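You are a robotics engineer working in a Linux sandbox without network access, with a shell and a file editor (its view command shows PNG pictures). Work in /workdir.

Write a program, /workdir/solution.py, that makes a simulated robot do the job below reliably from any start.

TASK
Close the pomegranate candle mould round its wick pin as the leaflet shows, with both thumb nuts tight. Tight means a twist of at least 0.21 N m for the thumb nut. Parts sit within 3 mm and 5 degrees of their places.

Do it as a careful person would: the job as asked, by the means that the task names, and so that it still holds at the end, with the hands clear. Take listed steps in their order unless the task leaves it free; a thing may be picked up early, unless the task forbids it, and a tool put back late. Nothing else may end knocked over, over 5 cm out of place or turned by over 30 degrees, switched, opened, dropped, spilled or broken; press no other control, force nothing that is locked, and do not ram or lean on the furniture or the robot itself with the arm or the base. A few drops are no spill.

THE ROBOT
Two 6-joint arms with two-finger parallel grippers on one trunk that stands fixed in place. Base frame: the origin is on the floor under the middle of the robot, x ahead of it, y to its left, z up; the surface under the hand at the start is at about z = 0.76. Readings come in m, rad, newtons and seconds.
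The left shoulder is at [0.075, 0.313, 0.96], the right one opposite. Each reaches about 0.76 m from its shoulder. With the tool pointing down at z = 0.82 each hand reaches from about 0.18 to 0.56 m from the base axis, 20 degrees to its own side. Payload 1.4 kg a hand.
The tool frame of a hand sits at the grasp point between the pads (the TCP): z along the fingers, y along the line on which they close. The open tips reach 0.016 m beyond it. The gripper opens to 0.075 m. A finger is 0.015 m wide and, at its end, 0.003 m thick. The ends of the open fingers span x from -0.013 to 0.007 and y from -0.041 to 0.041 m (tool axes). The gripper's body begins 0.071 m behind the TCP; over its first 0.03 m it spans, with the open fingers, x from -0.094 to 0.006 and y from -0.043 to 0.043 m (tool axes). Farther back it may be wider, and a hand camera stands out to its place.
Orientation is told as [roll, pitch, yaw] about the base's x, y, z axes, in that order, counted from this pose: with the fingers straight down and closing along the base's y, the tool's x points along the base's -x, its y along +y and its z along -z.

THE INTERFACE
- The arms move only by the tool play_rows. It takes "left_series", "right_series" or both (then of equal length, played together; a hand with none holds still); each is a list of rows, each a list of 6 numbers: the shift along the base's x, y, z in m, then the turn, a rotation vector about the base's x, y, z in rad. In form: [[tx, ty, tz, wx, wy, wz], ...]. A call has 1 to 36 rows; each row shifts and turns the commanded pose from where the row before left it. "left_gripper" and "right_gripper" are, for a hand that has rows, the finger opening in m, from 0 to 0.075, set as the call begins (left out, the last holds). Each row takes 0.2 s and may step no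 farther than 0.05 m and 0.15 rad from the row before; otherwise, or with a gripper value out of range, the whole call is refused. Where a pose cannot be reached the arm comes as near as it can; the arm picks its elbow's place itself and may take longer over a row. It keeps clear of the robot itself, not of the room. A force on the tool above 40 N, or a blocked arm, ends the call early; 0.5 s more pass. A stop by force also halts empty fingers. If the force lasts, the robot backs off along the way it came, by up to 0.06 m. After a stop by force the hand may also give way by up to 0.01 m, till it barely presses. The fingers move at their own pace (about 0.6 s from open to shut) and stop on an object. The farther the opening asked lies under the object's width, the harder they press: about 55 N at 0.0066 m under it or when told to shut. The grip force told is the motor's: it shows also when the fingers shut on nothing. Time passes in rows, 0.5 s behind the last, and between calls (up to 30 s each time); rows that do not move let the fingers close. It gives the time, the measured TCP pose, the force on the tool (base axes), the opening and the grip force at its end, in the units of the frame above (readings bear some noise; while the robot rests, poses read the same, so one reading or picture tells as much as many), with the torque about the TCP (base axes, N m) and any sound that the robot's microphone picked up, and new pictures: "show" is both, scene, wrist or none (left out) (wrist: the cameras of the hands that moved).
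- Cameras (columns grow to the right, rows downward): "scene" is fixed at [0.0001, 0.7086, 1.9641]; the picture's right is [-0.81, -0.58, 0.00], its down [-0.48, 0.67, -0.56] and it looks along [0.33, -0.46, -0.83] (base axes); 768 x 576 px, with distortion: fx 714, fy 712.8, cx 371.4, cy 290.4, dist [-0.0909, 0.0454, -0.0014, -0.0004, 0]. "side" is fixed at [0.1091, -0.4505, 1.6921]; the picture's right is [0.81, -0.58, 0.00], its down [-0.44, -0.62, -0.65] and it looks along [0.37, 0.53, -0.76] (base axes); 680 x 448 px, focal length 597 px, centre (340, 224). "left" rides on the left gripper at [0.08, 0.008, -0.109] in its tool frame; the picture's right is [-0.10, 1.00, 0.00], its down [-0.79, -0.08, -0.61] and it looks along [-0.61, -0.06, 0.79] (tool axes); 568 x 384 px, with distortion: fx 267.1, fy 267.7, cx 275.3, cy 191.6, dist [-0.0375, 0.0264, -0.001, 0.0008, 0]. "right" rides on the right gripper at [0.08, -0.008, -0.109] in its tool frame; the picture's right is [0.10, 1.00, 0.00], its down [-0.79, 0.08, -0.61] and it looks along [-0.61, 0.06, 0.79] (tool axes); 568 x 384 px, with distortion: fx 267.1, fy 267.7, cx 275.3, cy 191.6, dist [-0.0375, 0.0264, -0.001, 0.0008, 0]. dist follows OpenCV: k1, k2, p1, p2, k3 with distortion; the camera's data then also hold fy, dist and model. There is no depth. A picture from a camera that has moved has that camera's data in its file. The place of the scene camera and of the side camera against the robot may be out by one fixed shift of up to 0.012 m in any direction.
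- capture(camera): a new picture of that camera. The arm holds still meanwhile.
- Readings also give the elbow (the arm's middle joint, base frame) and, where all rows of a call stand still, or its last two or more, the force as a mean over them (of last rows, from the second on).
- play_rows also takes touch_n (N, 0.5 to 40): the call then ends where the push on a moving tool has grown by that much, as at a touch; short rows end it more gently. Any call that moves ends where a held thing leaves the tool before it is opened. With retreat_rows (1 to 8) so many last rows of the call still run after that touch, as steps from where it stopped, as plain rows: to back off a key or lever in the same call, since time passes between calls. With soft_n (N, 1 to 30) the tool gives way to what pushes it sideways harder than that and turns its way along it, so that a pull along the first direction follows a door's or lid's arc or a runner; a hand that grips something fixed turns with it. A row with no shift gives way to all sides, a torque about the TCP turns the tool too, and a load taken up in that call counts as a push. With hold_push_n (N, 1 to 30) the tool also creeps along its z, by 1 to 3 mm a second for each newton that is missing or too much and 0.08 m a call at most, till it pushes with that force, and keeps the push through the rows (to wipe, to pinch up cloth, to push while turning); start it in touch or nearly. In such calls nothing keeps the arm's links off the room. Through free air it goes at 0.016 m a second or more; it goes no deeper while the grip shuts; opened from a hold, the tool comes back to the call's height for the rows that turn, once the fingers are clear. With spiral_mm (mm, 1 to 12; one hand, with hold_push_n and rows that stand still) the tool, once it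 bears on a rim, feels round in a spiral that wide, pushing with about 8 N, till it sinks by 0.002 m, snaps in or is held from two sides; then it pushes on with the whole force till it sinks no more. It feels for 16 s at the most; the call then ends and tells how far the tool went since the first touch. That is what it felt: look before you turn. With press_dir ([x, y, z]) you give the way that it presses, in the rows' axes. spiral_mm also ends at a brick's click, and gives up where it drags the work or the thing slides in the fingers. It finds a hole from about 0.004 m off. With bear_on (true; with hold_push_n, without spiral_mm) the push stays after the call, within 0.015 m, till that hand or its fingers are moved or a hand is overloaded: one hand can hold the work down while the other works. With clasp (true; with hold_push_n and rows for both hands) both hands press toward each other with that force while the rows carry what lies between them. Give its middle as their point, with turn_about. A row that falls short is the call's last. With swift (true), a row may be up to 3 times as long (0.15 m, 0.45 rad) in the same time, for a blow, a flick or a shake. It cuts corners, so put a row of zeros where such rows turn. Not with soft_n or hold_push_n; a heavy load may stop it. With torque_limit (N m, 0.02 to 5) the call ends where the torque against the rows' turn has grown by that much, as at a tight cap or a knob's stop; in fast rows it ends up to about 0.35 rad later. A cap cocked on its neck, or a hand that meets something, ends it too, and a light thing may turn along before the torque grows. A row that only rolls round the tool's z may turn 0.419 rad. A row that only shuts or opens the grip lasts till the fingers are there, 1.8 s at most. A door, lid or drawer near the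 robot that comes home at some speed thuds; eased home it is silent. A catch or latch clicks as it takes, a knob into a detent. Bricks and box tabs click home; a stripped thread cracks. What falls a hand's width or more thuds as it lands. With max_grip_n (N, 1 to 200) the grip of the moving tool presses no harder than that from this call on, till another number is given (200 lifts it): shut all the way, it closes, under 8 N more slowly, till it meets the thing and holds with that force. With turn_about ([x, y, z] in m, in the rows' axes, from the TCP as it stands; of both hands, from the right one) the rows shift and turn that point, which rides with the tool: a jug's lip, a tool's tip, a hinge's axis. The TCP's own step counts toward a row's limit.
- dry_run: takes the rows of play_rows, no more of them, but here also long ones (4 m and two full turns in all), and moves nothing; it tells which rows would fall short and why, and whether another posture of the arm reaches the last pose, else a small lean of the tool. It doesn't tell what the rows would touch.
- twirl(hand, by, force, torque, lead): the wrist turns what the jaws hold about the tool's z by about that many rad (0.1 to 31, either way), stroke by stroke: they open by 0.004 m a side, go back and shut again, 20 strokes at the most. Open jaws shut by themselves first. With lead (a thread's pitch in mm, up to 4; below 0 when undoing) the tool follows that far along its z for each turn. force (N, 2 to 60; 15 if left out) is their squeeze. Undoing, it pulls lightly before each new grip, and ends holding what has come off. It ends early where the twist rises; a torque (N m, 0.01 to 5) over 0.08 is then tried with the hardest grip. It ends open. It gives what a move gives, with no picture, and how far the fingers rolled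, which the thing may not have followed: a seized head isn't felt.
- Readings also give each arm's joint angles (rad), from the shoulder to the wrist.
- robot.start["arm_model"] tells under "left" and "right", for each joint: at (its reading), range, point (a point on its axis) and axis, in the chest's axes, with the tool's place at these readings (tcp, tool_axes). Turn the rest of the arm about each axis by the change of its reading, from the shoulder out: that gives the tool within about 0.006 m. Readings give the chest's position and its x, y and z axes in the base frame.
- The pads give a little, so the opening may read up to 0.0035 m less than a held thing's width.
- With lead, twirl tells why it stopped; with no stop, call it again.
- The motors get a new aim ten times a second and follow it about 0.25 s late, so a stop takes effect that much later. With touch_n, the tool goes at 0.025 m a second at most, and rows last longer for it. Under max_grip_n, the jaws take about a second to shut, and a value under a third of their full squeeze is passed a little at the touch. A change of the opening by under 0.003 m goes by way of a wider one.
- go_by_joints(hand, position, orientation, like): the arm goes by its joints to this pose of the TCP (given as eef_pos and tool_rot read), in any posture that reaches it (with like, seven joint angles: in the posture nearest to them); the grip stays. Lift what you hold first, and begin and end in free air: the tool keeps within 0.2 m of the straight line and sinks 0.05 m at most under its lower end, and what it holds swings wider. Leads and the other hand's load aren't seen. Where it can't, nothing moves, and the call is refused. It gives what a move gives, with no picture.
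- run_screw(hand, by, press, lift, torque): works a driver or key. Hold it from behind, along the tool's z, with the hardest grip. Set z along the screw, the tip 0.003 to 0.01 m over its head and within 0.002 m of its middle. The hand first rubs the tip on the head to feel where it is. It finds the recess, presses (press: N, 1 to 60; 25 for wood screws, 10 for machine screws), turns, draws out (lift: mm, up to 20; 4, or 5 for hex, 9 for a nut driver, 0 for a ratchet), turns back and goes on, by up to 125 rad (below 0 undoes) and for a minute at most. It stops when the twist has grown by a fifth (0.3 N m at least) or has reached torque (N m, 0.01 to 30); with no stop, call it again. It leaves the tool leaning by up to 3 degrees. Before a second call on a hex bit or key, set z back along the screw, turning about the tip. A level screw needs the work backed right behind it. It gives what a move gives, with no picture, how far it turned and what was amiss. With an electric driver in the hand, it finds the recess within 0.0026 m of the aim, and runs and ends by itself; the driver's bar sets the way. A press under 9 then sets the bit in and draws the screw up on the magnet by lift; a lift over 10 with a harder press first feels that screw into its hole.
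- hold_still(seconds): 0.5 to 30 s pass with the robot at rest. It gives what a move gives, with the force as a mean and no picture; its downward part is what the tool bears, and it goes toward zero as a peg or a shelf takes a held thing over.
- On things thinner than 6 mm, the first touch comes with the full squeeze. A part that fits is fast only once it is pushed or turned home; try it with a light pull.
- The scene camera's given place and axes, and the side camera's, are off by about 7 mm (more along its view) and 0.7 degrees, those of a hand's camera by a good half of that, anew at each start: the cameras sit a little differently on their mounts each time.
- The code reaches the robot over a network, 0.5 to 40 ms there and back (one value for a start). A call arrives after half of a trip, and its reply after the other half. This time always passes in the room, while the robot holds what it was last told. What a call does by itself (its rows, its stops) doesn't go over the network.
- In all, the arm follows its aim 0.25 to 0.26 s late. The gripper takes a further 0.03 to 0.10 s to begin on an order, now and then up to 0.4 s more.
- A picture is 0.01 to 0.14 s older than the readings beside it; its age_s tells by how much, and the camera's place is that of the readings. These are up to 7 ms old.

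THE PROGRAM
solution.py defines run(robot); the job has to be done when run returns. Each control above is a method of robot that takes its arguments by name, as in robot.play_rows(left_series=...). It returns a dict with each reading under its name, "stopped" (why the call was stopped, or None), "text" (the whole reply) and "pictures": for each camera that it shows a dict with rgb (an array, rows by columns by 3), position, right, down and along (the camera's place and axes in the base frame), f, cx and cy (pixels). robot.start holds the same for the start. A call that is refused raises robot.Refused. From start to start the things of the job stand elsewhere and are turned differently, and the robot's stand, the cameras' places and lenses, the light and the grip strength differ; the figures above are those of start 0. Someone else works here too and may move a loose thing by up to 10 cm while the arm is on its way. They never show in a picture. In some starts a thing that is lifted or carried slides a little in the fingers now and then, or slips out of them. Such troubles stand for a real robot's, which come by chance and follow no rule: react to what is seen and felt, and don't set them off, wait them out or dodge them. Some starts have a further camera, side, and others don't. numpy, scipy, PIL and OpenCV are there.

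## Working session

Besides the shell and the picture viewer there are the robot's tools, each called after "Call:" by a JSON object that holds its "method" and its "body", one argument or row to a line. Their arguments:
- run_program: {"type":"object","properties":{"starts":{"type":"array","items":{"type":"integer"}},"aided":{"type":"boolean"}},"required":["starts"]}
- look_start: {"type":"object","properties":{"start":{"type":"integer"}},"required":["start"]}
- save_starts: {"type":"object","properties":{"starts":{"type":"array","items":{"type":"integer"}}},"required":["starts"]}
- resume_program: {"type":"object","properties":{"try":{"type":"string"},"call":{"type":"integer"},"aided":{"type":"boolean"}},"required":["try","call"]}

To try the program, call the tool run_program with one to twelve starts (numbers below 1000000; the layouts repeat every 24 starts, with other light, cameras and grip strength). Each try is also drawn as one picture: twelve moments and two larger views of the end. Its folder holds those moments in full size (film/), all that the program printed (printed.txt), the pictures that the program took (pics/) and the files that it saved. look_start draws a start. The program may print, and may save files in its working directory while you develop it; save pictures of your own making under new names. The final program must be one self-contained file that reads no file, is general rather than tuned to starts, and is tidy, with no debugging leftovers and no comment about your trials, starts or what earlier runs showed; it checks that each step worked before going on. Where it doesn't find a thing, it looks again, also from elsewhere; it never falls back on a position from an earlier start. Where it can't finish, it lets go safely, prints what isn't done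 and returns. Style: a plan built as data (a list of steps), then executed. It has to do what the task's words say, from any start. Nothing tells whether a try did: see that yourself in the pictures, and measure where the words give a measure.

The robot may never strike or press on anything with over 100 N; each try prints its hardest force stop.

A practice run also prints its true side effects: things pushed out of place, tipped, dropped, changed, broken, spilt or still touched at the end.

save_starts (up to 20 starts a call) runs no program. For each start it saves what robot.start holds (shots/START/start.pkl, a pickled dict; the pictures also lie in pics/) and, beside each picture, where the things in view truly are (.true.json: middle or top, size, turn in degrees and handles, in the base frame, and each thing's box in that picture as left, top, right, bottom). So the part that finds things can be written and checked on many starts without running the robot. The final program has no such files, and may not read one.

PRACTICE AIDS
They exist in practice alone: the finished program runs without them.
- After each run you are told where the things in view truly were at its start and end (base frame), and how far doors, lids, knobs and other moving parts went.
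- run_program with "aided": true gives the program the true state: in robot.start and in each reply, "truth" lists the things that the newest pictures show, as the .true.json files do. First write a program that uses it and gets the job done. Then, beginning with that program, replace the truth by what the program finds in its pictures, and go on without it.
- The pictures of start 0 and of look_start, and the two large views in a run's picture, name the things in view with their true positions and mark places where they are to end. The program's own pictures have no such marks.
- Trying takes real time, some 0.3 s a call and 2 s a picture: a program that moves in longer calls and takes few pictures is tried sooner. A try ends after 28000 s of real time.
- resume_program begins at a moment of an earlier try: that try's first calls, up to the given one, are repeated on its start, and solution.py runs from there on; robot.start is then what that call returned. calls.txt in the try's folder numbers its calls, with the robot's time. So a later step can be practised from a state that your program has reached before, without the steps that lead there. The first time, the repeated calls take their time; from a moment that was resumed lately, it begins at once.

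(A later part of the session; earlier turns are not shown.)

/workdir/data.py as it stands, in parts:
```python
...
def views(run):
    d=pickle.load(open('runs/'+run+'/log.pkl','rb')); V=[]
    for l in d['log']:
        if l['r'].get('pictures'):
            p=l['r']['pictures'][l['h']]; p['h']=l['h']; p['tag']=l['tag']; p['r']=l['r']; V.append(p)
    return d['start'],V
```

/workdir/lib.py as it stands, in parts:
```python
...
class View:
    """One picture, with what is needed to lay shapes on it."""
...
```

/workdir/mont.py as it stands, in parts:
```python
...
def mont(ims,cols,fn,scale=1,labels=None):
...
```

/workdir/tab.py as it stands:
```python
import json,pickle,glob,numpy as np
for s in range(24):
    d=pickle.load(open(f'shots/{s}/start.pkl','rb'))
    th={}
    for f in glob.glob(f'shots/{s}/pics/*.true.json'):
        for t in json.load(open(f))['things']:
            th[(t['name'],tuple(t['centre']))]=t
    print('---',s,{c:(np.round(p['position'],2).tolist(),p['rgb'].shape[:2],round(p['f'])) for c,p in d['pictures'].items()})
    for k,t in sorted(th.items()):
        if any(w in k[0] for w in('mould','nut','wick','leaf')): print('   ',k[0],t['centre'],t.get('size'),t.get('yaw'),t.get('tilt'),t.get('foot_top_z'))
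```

```bash
cd /workdir && cat xb.py x4.py && cat dev.py data.py mo.py
```

```text
# ---- dev helpers
import pickle
np.set_printoptions(precision=2,suppress=True,linewidth=200)
U6=np.r_[[MM]*3,[DEG]*3]
def overlay(v,items,s=2):
    im=cv2.resize(v.rgb,None,fx=s,fy=s,interpolation=cv2.INTER_CUBIC)
    c,_=cv2.findContours(cv2.resize(v.hidden,None,fx=s,fy=s,interpolation=0),cv2.RETR_LIST,cv2.CHAIN_APPROX_SIMPLE); cv2.drawContours(im,c,-1,(0,90,255),1)
    for sh,T in items:
        P,u,n=v.lay(sh,T)
        for q in u[v.free(u)]: cv2.circle(im,tuple(((q+.5)*s).astype(int)),1,(0,255,0),-1)
    return im[::-1,::-1]
CNT=[0]; VERB=0
def snap(v,items,tag):
    CNT[0]+=1; cv2.imwrite(f'o{CNT[0]:02d}_{tag}.jpg',overlay(v,items)[...,::-1])
def tpose(t): return shift(*t['centre'][:2],t['centre'][2]-t['size'][2]/2)@turn(z=t['yaw']*DEG)
def robust_fit(v,sh,guess,hidden=None):
    best=[]
    for roll in (-3,0,3):
      for ax in (-6,-4,-2,0,2,4,6):
        for ay in (-6,-4,-2,0,2,4,6):
          T=turn(ax*DEG,ay*DEG,roll*DEG)@guess
          P,u,nn=v.lay(sh,T); m=v.free(u)
          if m.sum()<20: continue
          t,c=v.edges_near(u[m][::3],nn[m][::3],6); best.append(((c*np.exp(-t*t/18)).max(1).mean(),T))
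    best.sort(key=lambda a:-a[0])
    f=max([v.fit(sh,T,stiffness(10,3),10) for sc,T in best[:8]],key=lambda f:f.match)
    return v.fit(sh,f.pose,stiffness(30,10),2)
def aimed(arm,point,yaw,pitch,dist):
    T=hand_pose((0,0,0),yaw,pitch)
    return shift(*(point-apply(T,np.array([0.08,0,-0.109])+dist*np.array([-0.4,0,0.917]))))@T
N=[0]
class Counted:
    def __init__(s,r): s.r=r; s.start=r.start; s.Refused=r.Refused
    def __reduce__(s): return (int,())
    def __getattr__(s,k):
        f=getattr(s.r,k)
        def g(**a): N[0]+=1; return f(**a)
        return g
class X:
    def __init__(s,robot):
        s.robot=robot; s.b=Belief(); s.A={h:Arm(robot,h) for h in('left','right')}
        for a in s.A.values(): s.b.reset(a,ARM_SPREAD)
        s.tt={}
        for t in robot.start['truth']: s.tt.setdefault(t['name'],[]).append(t)
    def thing(s,shape,name,i=0):
        t=Thing(shape,tpose(s.tt[name][i])); s.b.reset(t,np.array([3,3,1,.05,.05,2])*U6 if shape is PLATE else np.array([20,20,10,5,5,10])*U6); return t
    def see(s,arm,things,wide=False,tag='',v=None):
        v=v or arm.look(); s.b.forget_posture(arm); items=[]
        if arm.load:
            f=v.fit(arm.load.shape,inv(arm.lens)@arm.in_hand,stiffness(2,2),6); new=arm.lens@f.pose
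            VERB and print('   held m%.2f'%f.match,step_between(arm.in_hand,new)/U6); arm.in_hand=new; items.append((arm.load.shape,f.pose))
            hid=v.hidden|v.outline([apply(f.pose,arm.load.shape.hull)])
        else: hid=v.hidden
        for t in things:
            T,H=s.b.expect(arm,t)
            f=robust_fit(v,t.shape,T) if wide else v.fit(t.shape,T,np.linalg.inv(4*H@s.b.cov@H.T+FIT_NOISE*9),6,hid)
            f=v.fit(t.shape,f.pose,stiffness(3,2),2,hid)
            before=t.pose
            if f.match>.4: s.b.correct(arm,t,f)
            VERB and print('  see',arm.side[0],t.name[:5],tag,'m%.2f s%.2f'%(f.match,f.seen),step_between(T,f.pose)/U6,'post',step_between(T,s.b.expect(arm,t)[0])/U6); items.append((t.shape,f.pose))
        if tag: snap(v,items,tag)
        return v
    def calibrate(s,arm,plate):
        c=apply(plate.pose,(0,0,.03)); az=arm.bearing(c); sg=1 if arm.side=='left' else -1
        for i,(dy,pitch,dist) in enumerate([(0,.15,.24),(-.9,.1,.2),(.9,.1,.2),(.4,.45,.22),(-.4,0,.18)]):
            for extra in np.arange(0,.6,.1):
                T=aimed(arm,c,az+dy*sg,pitch+extra,dist); T[2,3]=max(T[2,3],.9)
                if arm.solve(T) is not None: break
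            arm.travel(T,.92)
            if i==0: print('fingers',arm.find_fingers().match)
            s.see(arm,[plate],wide=i<2)
        print('errors',arm.errors/np.r_[[DEG]*5,[MM]*3,U6,U6])
    def state(s,arm,tag=''):
        r=arm.reply; h=arm.side
        print('  ',tag,'lag',gap_between(arm.fingers(arm.aim),arm.fingers())/U6,'F',np.array(r[h+'_wrist_force']),'T',np.array(r[h+'_torque']),'w %.1f'%(arm.opening/MM),r[h+'_finger_force'],r['stopped'] or '',[l for l in r['text'].split('\n') if 'sound' in l.lower() or 'hear' in l.lower()])
    def truth(s,*names):
        r=s.robot.capture(camera='scene'); r=r['truth']+s.robot.capture(camera='left')['truth']; seen=set()
        for t in r:
            k=(t['name'],tuple(t['centre']))
            if any(n in t['name'] for n in names) and k not in seen: seen.add(k); print('   T',t['name'],t['centre'],t.get('yaw'),t.get('tilt'))
    def settle(s,arm):
        for i in range(6):
            g=gap_between(arm.reading,arm.chain(arm.aim)[0]); print('    settle',g/U6,'q',(arm.aim-arm.joints)/DEG)
            if norm(g[:3])<.3*MM: break
            arm.play([.8*g,0*g])
    def pick(s,L,low,G,opening=OPEN,force=200,wide=True):
        for i in range(3):
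            L.load=None
            L.travel(shift(z=.07)@low.pose@G,.92 if i==0 else 0,opening=opening); s.see(L,[low],wide,'pick')
            L.line(shift(z=.04)@low.pose@G); s.see(L,[low],tag='pick')
            L.line(low.pose@G); L.settle(MM,2); L.grip(0,force); s.state(L,'shut')
            L.load=low; L.in_hand=inv(L.fingers())@low.pose
            if L.line(shift(z=.01)@low.pose@G,pace=.005) and L.line(shift(z=.07)@low.pose@G,pace=.01): break
            s.state(L,'LOST'); s.b.loosen(low,5*U6); L.grip(opening)
        s.see(L,[],tag='held')
    def home(s,arm): arm.travel(hand_pose((.28,.42*(1 if arm.side=='left' else -1),1),0,0),.95)
    def lag(s,L): return L.fingers()[2,3]-L.fingers(L.aim)[2,3]
    def half(s,L,low,plate,z0,flips):
        best=None
        for pitch in (0,.1,.2,.3,.4,.5):
            for f1 in (0,np.pi):
                G=hand_pose((0,0,.02),f1,pitch)
                for f2 in flips:
                    P=shift(z=z0)@turn(z=f2)
                    if best is None and all(L.solve(T) is not None for T in (low.pose@G,shift(z=.075)@low.pose@G,plate.pose@P@G,shift(z=.125-z0)@plate.pose@P@G)): best=(G,P); print(pitch,f1,f2)
        G,P=best
        s.pick(L,low,G)
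        def at(dx=0,dy=0,dz=0): return plate.pose@P@shift(dx,dy,dz)@inv(L.in_hand)
        top=.085-z0; hi=.108-z0
        L.travel(at(dz=hi+.005),.93); s.see(L,[plate]); L.line(at(dz=hi)); s.see(L,[plate],tag='hover')
        L.line(at(dz=top+.004)); L.settle(.6*MM,3); s.state(L,'hover')
        for dz in (top-.002,top-.006,top-.012,.015,.004,-.001,-.005):
            L.line(at(dz=dz),pace=.003); s.state(L,'dz%.0f'%(dz/MM))
            if s.lag(L)>.007: raise Setback('blocked')
        low.pose=plate.pose@P; s.b.reset(low,.5*U6)
        L.line(at(dz=-.001)); L.grip(OPEN); L.load=None; L.follow([L.lifted(L.aim,.9)])
def do_pin(x,L,low):
    x.see(L,[low])
    t=x.tt['wick pin'][0]; hold=Thing(HOLDER,shift(*t['centre'][:2],.769)@turn(z=t['yaw']*DEG)); x.b.reset(hold,np.array([5,5,2,.3,.3,5])*U6)
    pin=Thing(PIN,hold.pose@shift(z=.004))
    S=low.pose@shift(z=.012)
    for pitch in np.arange(0,.6,.1):
        Gp=hand_pose(pin.pose[:3,3]+(0,0,.055),L.bearing(pin.pose[:3,3]),pitch); Gs=hand_pose(S[:3,3]+(0,0,.055),L.bearing(S[:3,3]),pitch)
        if all(L.solve(shift(z=dz)@T) is not None for T in (Gp,Gs) for dz in (0,.065)): break
    print('pitch',pitch); G=inv(hold.pose)@Gp
    L.travel(shift(z=.06)@Gp,.92,opening=.03); x.see(L,[hold])
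    L.line(hold.pose@G@shift(z=-.03)); x.see(L,[hold])
    L.line(hold.pose@G); L.settle(.7*MM,3); x.see(L,[hold]); L.grip(0); x.state(L,'shut')
    pin.pose=hold.pose@shift(z=.004); L.load=pin; L.in_hand=inv(L.fingers())@pin.pose; print('inhand',L.in_hand[:3,3]/MM,rotvec(L.in_hand[:3,:3])/DEG)
    
    L.line(shift(z=.025)@hold.pose@G,pace=.004); x.state(L,'up'); L.line(shift(z=.06)@hold.pose@G); x.see(L,[]); print('inhand',L.in_hand[:3,3]/MM)
    yaw=heading((Gs@L.in_hand)[:3,0])
    def at(dz,dx=0,dy=0): return shift(*apply(low.pose,(dx,dy,.012+dz)))@turn(z=yaw)@inv(L.in_hand)
    L.travel(at(.06),.93); x.see(L,[low])
    L.line(at(.02)); x.see(L,[low])
    L.line(at(.004)); L.settle(.6*MM,3); x.see(L,[low])
    for dz in np.arange(0,-.02,-.002):
        L.line(at(dz))
        if x.lag(L)>.006 or (dz<-.009 and L.reply['left_wrist_force'][2]>4): break
    x.state(L,'dz%.0f'%(dz/MM))
    L.grip(.012); L.load=None; L.follow([L.lifted(L.aim,.92)],pace=.01)
def run(robot):
    robot=Counted(robot)
    x=X(robot); L=x.A['left']; R=x.A['right']
    plate=x.thing(PLATE,'mould clamp plate'); low=x.thing(LOWER,'lower mould half'); up=x.thing(UPPER,'upper mould half')
    x.calibrate(L,plate); x.home(L); x.calibrate(R,plate); x.home(R)
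    x.half(L,low,plate,.014,(0,np.pi)); do_pin(x,L,low); x.home(L); x.truth('pin')
    x.half(R,up,plate,.048,(0,)); x.see(R,[up],tag='up'); x.truth('pin','upper mould half')
    t=min(x.tt['thumb nut'],key=lambda t:t['centre'][0]); nut=Thing(NUT,tpose(t)); x.b.reset(nut,np.array([5,5,2,.5,.5,1])*U6)
    sx=min((STUD_X,-STUD_X),key=lambda s:apply(plate.pose,(s*MM,0,0))[1])*MM
    def stud(z): return apply(up.pose,(sx,0,.03+z))
    def H(p,yaw,pitch): return hand_pose(p+(0,0,.013),yaw,pitch)@shift(z=-.0095)
    p=nut.pose[:3,3]
    for pitch in np.arange(0,.8,.05):
        if all(R.solve(H(q+(0,0,dz),R.bearing(q)+dy,pitch)) is not None for q,dz,dy in((p,0,0),(p,.07,0),(stud(0),.05,0),(stud(0),.01,.7),(stud(0),.01,-.7))): break
    print('pitch',pitch); G=inv(nut.pose)@H(p,R.bearing(p),pitch)
    x.pick(R,nut,G,.05,wide=False)
    az=R.bearing(stud(0)); y0=heading((H(stud(0),az,pitch)@R.in_hand)[:3,0])
    def at(z,yaw=0): return shift(*stud(z))@turn(z=y0+yaw)@inv(R.in_hand)
    R.travel(at(.04,.7),.9); x.see(R,[up],tag='nut'); R.line(at(.02,.7)); x.see(R,[up],tag='nut')
    R.line(at(.011,.7)); R.settle(.6*MM,3)
    def rep(tag):
        N=inv(up.pose)@R.fingers()@R.in_hand; r=R.reply
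        print('  ',tag,'nut',(N[:3,3]-(sx,0,.03))/MM,'tilt %.1f'%(tilt(N)/DEG),'F',np.array(r['right_wrist_force']),'Tz',r['right_torque'][2],'w%.1f'%(R.opening/MM),r['stopped'] or '',r.get('sound',''))
    for z in (.009,.007,.005,.003,.001):
        R.line(at(z,.7)); rep('z%.0f'%(z/MM))
    x.see(R,[up],tag='nut')
    for a in (.35,0,-.35,-.7):
        R.line(at(.001,a)); rep('a%.1f'%a)
    G0=R.in_hand; z=.005; R.load=None
    def ring_(z,a,b,**k): return R.line(*[at(z,y) for y in np.linspace(a,b,8)[1:]],**k)
    ring_(z,-.7,-.7)
    for i in range(40):
        R.grip(.037); ring_(z,-.7,.7,swing=.14); R.grip(0,25); w=R.opening
        ok=ring_(z,.7,-.7,torque_limit=.2,swing=.1); rep('s%d'%i)
        z=max(z-.00025,0)
        if i%5==4: x.truth('nut','plate')
        if not ok: break
    print('CALLS',N[0]); print(R.reply['text'][:150]); x.truth('nut','plate','mould half','pin')
    R.grip(.037); R.line(at(0,0)); ring_(0,0,.7); R.grip(0,200)
    pickle.dump((R.errors,R.lens,R.aim,up.pose,[at(0,a) for a in np.arange(.7,-.71,-.05)]),open('state.pkl','wb')); print('CALLS',N[0])
    for a in np.arange(.65,-.3,-.05):
        R.line(at(0,a)); R.play([np.zeros(6)]*2); print('   a%.2f lag %.1f'%(a,gap_between(R.fingers(R.aim),R.fingers())[5]/DEG),R.reply['right_torque'],R.reply['right_wrist_force'],[k for k in R.reply if 'sound' in k])
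    x.truth('nut','plate','mould half','pin')
    R.grip(.04)
from lib import *
from data import views
from mont import mont
import pickle,time
np.set_printoptions(precision=2,suppress=True,linewidth=200)
def readT(r,h): return pose(Rotation.from_euler('xyz',r[h+'_tool_rot']).as_matrix()@np.diag([-1.,1,-1]),r[h+'_eef_pos'])
def overlay(v,items,s=2,crop=None,hidden=True):
    im=cv2.resize(v.rgb,None,fx=s,fy=s,interpolation=cv2.INTER_CUBIC); U=[]
    if hidden:
        c,_=cv2.findContours(cv2.resize(v.hidden,None,fx=s,fy=s,interpolation=0),cv2.RETR_LIST,cv2.CHAIN_APPROX_SIMPLE); cv2.drawContours(im,c,-1,(0,90,255),1)
    for sh,T in items:
        P,u,n=v.lay(sh,T); U.append(u)
        for q in u[v.free(u)]: cv2.circle(im,tuple(((q+.5)*s).astype(int)),1,(0,255,0),-1)
        for q in v.project(apply(T,sh.drops)): cv2.circle(im,tuple(((q+.5)*s).astype(int)),2,(0,255,255),-1)
    if crop:
        c=(np.vstack(U).min(0)+np.vstack(U).max(0))/2*s; im=cv2.getRectSubPix(im,(crop,crop) if np.isscalar(crop) else crop,tuple(np.clip(c,0,v.size*s).round()))
    return im[::-1,::-1]
import pickle,numpy as np
def views(run):
    d=pickle.load(open('runs/'+run+'/log.pkl','rb')); V=[]
    for l in d['log']:
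        if l['r'].get('pictures'):
            p=l['r']['pictures'][l['h']]; p['h']=l['h']; p['tag']=l['tag']; p['r']=l['r']; V.append(p)
    return d['start'],V
import sys,glob,cv2
from mont import mont
run=glob.glob('runs/'+sys.argv[1]+'*')[0]; fs=sorted(glob.glob(run+'/o*.jpg'))
sel=[f for f in fs if len(sys.argv)<5 or any(k in f.split('/')[-1] for k in sys.argv[4:])]
mont([cv2.imread(f)[...,::-1] for f in sel],int(sys.argv[2]),'v/a.png',float(sys.argv[3]),[f.split('/')[-1][:-4] for f in sel])
```

View /workdir/start0/pics/000_scene.png

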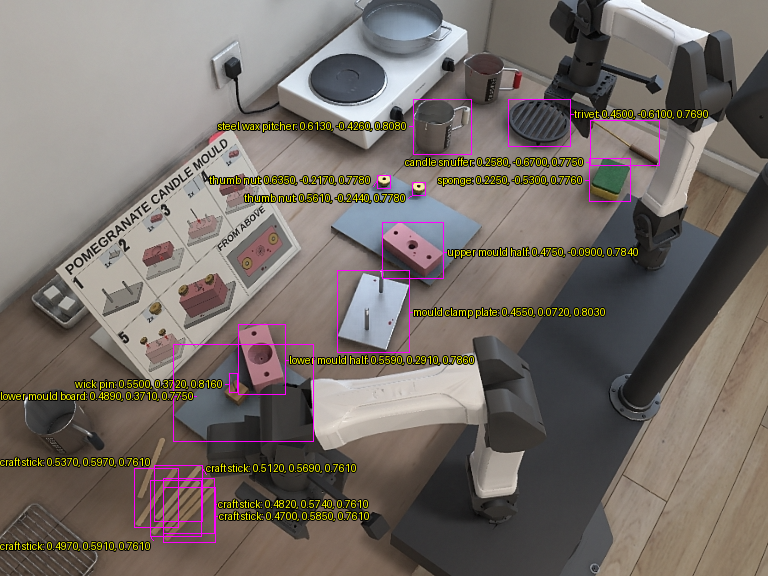

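```bash
cd /workdir && python3 tab.py | head -60; ls runs shots/0 shots/0/pics
```

```text
--- 0 {'scene': ([0.0, 0.71, 1.96], (576, 768), 714), 'right': ([0.2, -0.44, 1.11], (384, 568), 267), 'left': ([0.16, 0.5, 1.11], (384, 568), 267), 'side': ([0.11, -0.45, 1.69], (448, 680), 597)}
    lower mould board [0.489, 0.371, 0.775] [0.2, 0.26, 0.031] -89.0 0 [0.76, 0.791]
    lower mould half [0.559, 0.291, 0.786] [0.122, 0.058, 0.034] 146.0 0 [0.769, 0.803]
    mould clamp plate [0.455, 0.072, 0.803] [0.16, 0.1, 0.085] -72.0 0 [0.76, 0.845]
    thumb nut [0.561, -0.244, 0.778] [0.028, 0.027, 0.018] -61.0 0 [0.769, 0.787]
    thumb nut [0.635, -0.217, 0.778] [0.028, 0.027, 0.018] -33.0 0 [0.769, 0.787]
    upper mould half [0.475, -0.09, 0.784] [0.122, 0.058, 0.03] 172.0 0 [0.769, 0.799]
    wick pin [0.55, 0.372, 0.816] [0.003, 0.003, 0.085] -90.0 1 [0.773, 0.858]
--- 1 {'scene': ([0.15, -0.56, 1.64], (576, 768), 511), 'right': ([0.18, -0.46, 1.11], (384, 568), 267), 'left': ([0.18, 0.47, 1.11], (384, 568), 267), 'side': ([0.92, -0.57, 1.52], (448, 680), 489)}
    lower mould board [0.483, 0.272, 0.775] [0.2, 0.26, 0.031] -98.0 0 [0.76, 0.791]
    lower mould half [0.437, 0.326, 0.786] [0.122, 0.058, 0.034] 20.0 0 [0.769, 0.803]
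    mould clamp plate [0.447, 0.057, 0.803] [0.16, 0.1, 0.085] 179.0 0 [0.76, 0.845]
    thumb nut [0.617, -0.204, 0.778] [0.028, 0.027, 0.018] 155.0 0 [0.769, 0.787]
    thumb nut [0.649, -0.332, 0.769] [0.028, 0.027, 0.018] -65.0 3 [0.759, 0.779]
    upper mould half [0.435, -0.146, 0.784] [0.122, 0.058, 0.03] 59.0 0 [0.769, 0.799]
    wick pin [0.543, 0.264, 0.816] [0.003, 0.003, 0.085] -98.0 1 [0.773, 0.858]
--- 2 {'scene': ([0.92, -0.35, 1.58], (576, 768), 542), 'right': ([0.22, -0.15, 1.14], (384, 568), 267), 'left': ([0.22, 0.15, 1.11], (384, 568), 267), 'side': ([0.06, 0.65, 1.84], (448, 680), 615)}
    lower mould board [0.472, 0.278, 0.775] [0.2, 0.26, 0.031] -92.0 0 [0.76, 0.791]
    lower mould half [0.381, 0.225, 0.786] [0.122, 0.058, 0.034] 105.0 0 [0.769, 0.803]
    mould clamp plate [0.474, 0.041, 0.803] [0.16, 0.1, 0.085] -82.0 0 [0.76, 0.845]
    thumb nut [0.546, -0.103, 0.769] [0.028, 0.027, 0.018] -114.0 0 [0.76, 0.778]
    thumb nut [0.644, -0.329, 0.778] [0.028, 0.027, 0.018] -91.0 0 [0.769, 0.787]
    upper mould board [0.534, -0.267, 0.764] [0.2, 0.26, 0.009] -91.0 0 [0.76, 0.769]
    upper mould half [0.422, -0.22, 0.784] [0.122, 0.058, 0.03] -155.0 0 [0.769, 0.799]
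    wick pin [0.533, 0.277, 0.816] [0.003, 0.003, 0.085] -92.0 1 [0.773, 0.858]
--- 3 {'scene': ([0.9, 0.61, 1.51], (576, 768), 693), 'right': ([0.2, -0.45, 1.11], (384, 568), 267), 'left': ([0.17, 0.49, 1.11], (384, 568), 267), 'side': ([-0.28, 1.26, 1.82], (448, 680), 615)}
    lower mould board [0.514, 0.306, 0.775] [0.2, 0.26, 0.031] -77.0 0 [0.76, 0.791]
    lower mould half [0.406, 0.265, 0.786] [0.122, 0.058, 0.034] -16.0 0 [0.769, 0.803]
    mould clamp plate [0.455, 0.069, 0.803] [0.16, 0.1, 0.085] -92.0 0 [0.76, 0.845]
    thumb nut [0.507, -0.228, 0.778] [0.028, 0.027, 0.018] -101.0 0 [0.769, 0.787]
    thumb nut [0.574, -0.287, 0.778] [0.028, 0.027, 0.018] 34.0 0 [0.769, 0.787]
    upper mould half [0.482, -0.105, 0.784] [0.122, 0.058, 0.03] -56.0 0 [0.769, 0.799]
    wick pin [0.573, 0.321, 0.816] [0.003, 0.003, 0.085] -77.0 1 [0.773, 0.858]
--- 4 {'scene': ([0.16, 0.55, 1.66], (576, 768), 714), 'right': ([0.18, -0.47, 1.11], (384, 568), 267), 'left': ([0.18, 0.47, 1.11], (384, 568), 267), 'side': ([-0.08, 0.99, 2.22], (448, 680), 615)}
    lower mould board [0.508, 0.276, 0.775] [0.2, 0.26, 0.031] -91.0 0 [0.76, 0.791]
    lower mould half [0.633, 0.243, 0.786] [0.122, 0.058, 0.034] -86.0 0 [0.769, 0.803]
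    mould clamp plate [0.451, 0.046, 0.803] [0.16, 0.1, 0.085] -101.0 0 [0.76, 0.845]
    thumb nut [0.517, -0.13, 0.778] [0.028, 0.027, 0.018] -111.0 0 [0.769, 0.787]
    thumb nut [0.536, -0.359, 0.769] [0.028, 0.027, 0.018] 51.0 0 [0.76, 0.778]
    upper mould half [0.641, -0.263, 0.784] [0.122, 0.058, 0.03] -8.0 0 [0.769, 0.799]
    wick pin [0.569, 0.276, 0.815] [0.003, 0.003, 0.085] -91.0 1 [0.773, 0.858]
--- 5 {'scene': ([0.27, -0.67, 1.57], (576, 768), 630), 'right': ([0.19, -0.46, 1.11], (384, 568), 267), 'left': ([0.22, 0.16, 1.11], (384, 568), 267), 'side': ([0.6, 0.58, 1.6], (448, 680), 456)}
    lower mould board [0.509, 0.243, 0.775] [0.2, 0.26, 0.031] -90.0 0 [0.76, 0.791]
    lower mould half [0.546, 0.326, 0.786] [0.122, 0.058, 0.034] -88.0 0 [0.769, 0.803]
    mould clamp plate [0.43, 0.063, 0.803] [0.16, 0.1, 0.085] -170.0 0 [0.76, 0.845]
    thumb nut [0.55, -0.303, 0.778] [0.028, 0.027, 0.018] -86.0 0 [0.769, 0.787]
    thumb nut [0.65, -0.17, 0.778] [0.028, 0.027, 0.018] -77.0 0 [0.769, 0.787]
    upper mould board [0.527, -0.245, 0.764] [0.2, 0.26, 0.009] -93.0 0 [0.76, 0.769]
    upper mould half [0.624, -0.333, 0.784] [0.122, 0.058, 0.03] -125.0 0 [0.769, 0.799]
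    wick pin [0.57, 0.244, 0.816] [0.003, 0.003, 0.085] -90.0 1 [0.773, 0.858]
--- 6 {'scene': ([0.2, 0.64, 1.61], (576, 768), 552), 'right': ([0.19, -0.45, 1.11], (384, 568), 267), 'left': ([0.17, 0.49, 1.14], (384, 568), 267), 'side': ([0.09, -0.84, 1.85], (448, 680), 615)}
    lower mould board [0.468, 0.271, 0.775] [0.2, 0.26, 0.031] -83.0 0 [0.76, 0.791]
    lower mould half [0.494, 0.176, 0.786] [0.122, 0.058, 0.034] 23.0 0 [0.769, 0.803]
    mould clamp plate [0.442, 0.024, 0.803] [0.16, 0.1, 0.085] -90.0 0 [0.76, 0.845]
    thumb nut [0.635, -0.172, 0.778] [0.028, 0.027, 0.018] -7.0 0 [0.769, 0.787]
    thumb nut [0.694, -0.266, 0.769] [0.028, 0.027, 0.018] -121.0 0 [0.76, 0.778]
    upper mould board [0.525, -0.25, 0.764] [0.2, 0.26, 0.009] -77.0 0 [0.76, 0.769]
    upper mould half [0.469, -0.321, 0.784] [0.122, 0.058, 0.03] 14.0 0 [0.769, 0.799]
    wick pin [0.528, 0.28, 0.816] [0.003, 0.003, 0.085] -83.0 1 [0.773, 0.858]
--- 7 {'scene': ([0.89, -0.7, 1.41], (576, 768), 621), 'right': ([0.16, -0.48, 1.14], (384, 568), 267), 'left': ([0.19, 0.45, 1.11], (384, 568), 267), 'side': ([-0.63, -1.6, 2.01], (448, 680), 615)}
runs:
002_start1
004_start3
005_start3
006_start11
006_start13
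006_start16
006_start5
007_start3
008_start3
009_start3
010_start3
011_start19
012_start1
013_start19
014_start19
015_start19
015_start30
015_start52

shots/0:
pics
start.pkl

shots/0/pics:
000_left.json
000_left.png
000_left.true.json
000_right.json
000_right.png
000_right.true.json
000_scene.json
000_scene.png
000_scene.true.json
000_side.json
000_side.png
000_side.true.jsonTraceback (most recent call last):
  File "/workdir/tab.py", line 10, in <module>
    if any(w in k[0] for w in('mould','nut','wick','leaf')): print('   ',k[0],t['centre'],t.get('size'),t.get('yaw'),t.get('tilt'),t.get('foot_top_z'))
                                                             ~~~~~^^^^^^^^^^^^^^^^^^^^^^^^^^^^^^^^^^^^^^^^^^^^^^^^^^^^^^^^^^^^^^^^^^^^^^^^^^^^^^^^^^^^^
BrokenPipeError: [Errno 32] Broken pipe
```

```bash
cd /workdir
cp -r src src_old; python3 - <<'E'
from dev import *
for run in ('005_start3','006_start11','006_start16'):
    st,V=views(run); print(run,[(p['h'][0],p['tag']) for p in V])
print([ (t['name'],t['centre'],t.get('tilt')) for t in views('006_start11')[0]['truth'] if 'nut' in t['name']])
E
cat mont.py; python3 -c "import scipy,numpy,cv2;print(scipy.__version__,numpy.__version__,cv2.__version__)"
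```

```text
005_start3 [('l', 'lower mould half'), ('l', 'lower mould half'), ('l', 'lower mould half'), ('l', 'lower mould half'), ('l', 'lower mould half'), ('l', 'lower mould half'), ('l', 'wick pin'), ('l', 'wick pin'), ('l', 'wick pin'), ('l', 'wick pin'), ('l', 'wick pin'), ('l', 'wick pin'), ('l', 'mould clamp plate'), ('l', 'mould clamp plate'), ('l', 'mould clamp plate'), ('l', 'mould clamp plate'), ('l', 'mould clamp plate'), ('l', 'mould clamp plate'), ('l', 'mould clamp plate'), ('l', 'mould clamp plate'), ('l', 'mould clamp plate'), ('l', 'mould clamp plate'), ('l', 'mould clamp plate'), ('l', 'mould clamp plate'), ('r', 'upper mould half'), ('r', 'upper mould half'), ('r', 'upper mould half'), ('r', 'upper mould half'), ('r', 'upper mould half'), ('r', 'upper mould half'), ('r', 'thumb nut'), ('r', 'thumb nut'), ('r', 'thumb nut'), ('r', 'thumb nut'), ('r', 'thumb nut'), ('r', 'thumb nut'), ('r', 'mould clamp plate'), ('r', 'mould clamp plate'), ('r', 'mould clamp plate'), ('r', 'mould clamp plate'), ('r', 'mould clamp plate'), ('r', 'mould clamp plate'), ('r', 'mould clamp plate'), ('r', 'mould clamp plate'), ('r', 'mould clamp plate'), ('r', 'mould clamp plate'), ('r', 'mould clamp plate'), ('r', 'mould clamp plate')]
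006_start11 [('l', 'over'), ('r', 'over'), ('l', 'over'), ('l', 'grip'), ('l', 'grip'), ('l', 'grip'), ('l', 'grip'), ('l', 'mould clamp plate'), ('l', 'mould clamp plate'), ('l', 'mould clamp plate'), ('l', 'mould clamp plate'), ('l', 'mould clamp plate'), ('l', 'mould clamp plate'), ('l', 'lower mould half'), ('l', 'lower mould half'), ('l', 'lower mould half'), ('l', 'wick pin'), ('r', 'over'), ('r', 'grip'), ('r', 'grip'), ('r', 'grip'), ('r', 'grip'), ('r', 'mould clamp plate'), ('r', 'mould clamp plate'), ('r', 'mould clamp plate'), ('r', 'mould clamp plate'), ('r', 'mould clamp plate'), ('r', 'mould clamp plate'), ('r', 'upper mould half'), ('r', 'upper mould half'), ('r', 'upper mould half'), ('r', 'thumb nut'), ('r', 'thumb nut'), ('r', 'thumb nut'), ('r', 'thumb nut')]
006_start16 [('l', 'over'), ('r', 'over'), ('l', 'over'), ('l', 'grip'), ('l', 'grip'), ('l', 'grip'), ('l', 'grip'), ('l', 'mould clamp plate'), ('l', 'mould clamp plate'), ('l', 'mould clamp plate'), ('l', 'mould clamp plate'), ('l', 'mould clamp plate'), ('l', 'mould clamp plate'), ('l', 'lower mould half'), ('l', 'lower mould half'), ('l', 'lower mould half'), ('l', 'wick pin'), ('l', 'wick pin'), ('r', 'over'), ('r', 'grip'), ('r', 'grip'), ('r', 'grip'), ('r', 'grip'), ('r', 'mould clamp plate'), ('r', 'mould clamp plate'), ('r', 'mould clamp plate'), ('r', 'mould clamp plate'), ('r', 'mould clamp plate'), ('r', 'mould clamp plate'), ('r', 'upper mould half'), ('r', 'upper mould half'), ('r', 'upper mould half'), ('r', 'thumb nut'), ('r', 'thumb nut')]
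[('thumb nut', [0.526, -0.223, 0.772], 62), ('thumb nut', [0.505, -0.428, 0.778], 0)]
import cv2,numpy as np
def mont(ims,cols,fn,scale=1,labels=None):
    ims=[cv2.resize(np.ascontiguousarray(i),None,fx=scale,fy=scale,interpolation=cv2.INTER_CUBIC if scale>1 else cv2.INTER_AREA) for i in ims]
    H=max(i.shape[0] for i in ims);W=max(i.shape[1] for i in ims)
    rows=(len(ims)+cols-1)//cols; out=np.zeros((rows*H,cols*W,3),np.uint8)
    for k,i in enumerate(ims):
        y,x=k//cols*H,k%cols*W; out[y:y+i.shape[0],x:x+i.shape[1]]=i[...,::-1]
        cv2.putText(out,str(labels[k] if labels else k),(x+3,y+14),0,0.5,(0,255,255),1)
    cv2.imwrite(fn,out)
1.16.1 2.3.5 4.12.0
```

```bash
cd /workdir && python3 - <<'E'
from dev import *
ims=[]
for run in ('006_start11','006_start16','006_start5'):
    st,V=views(run)
    for p in V:
        if p['tag']!='thumb nut': continue
        v=View(p); y=cv2.GaussianBlur(v.yellow,(0,0),5); m=np.zeros_like(y); m[20:240,150:420]=1
        c=np.unravel_index(np.argmax((y+1)*m),y.shape)[::-1]
        ims.append(cv2.getRectSubPix(p['rgb'],(90,90),tuple(map(float,c)))[::-1,::-1])
mont(ims,5,'v/a.png',3)
E
```

```text
(no output)
```

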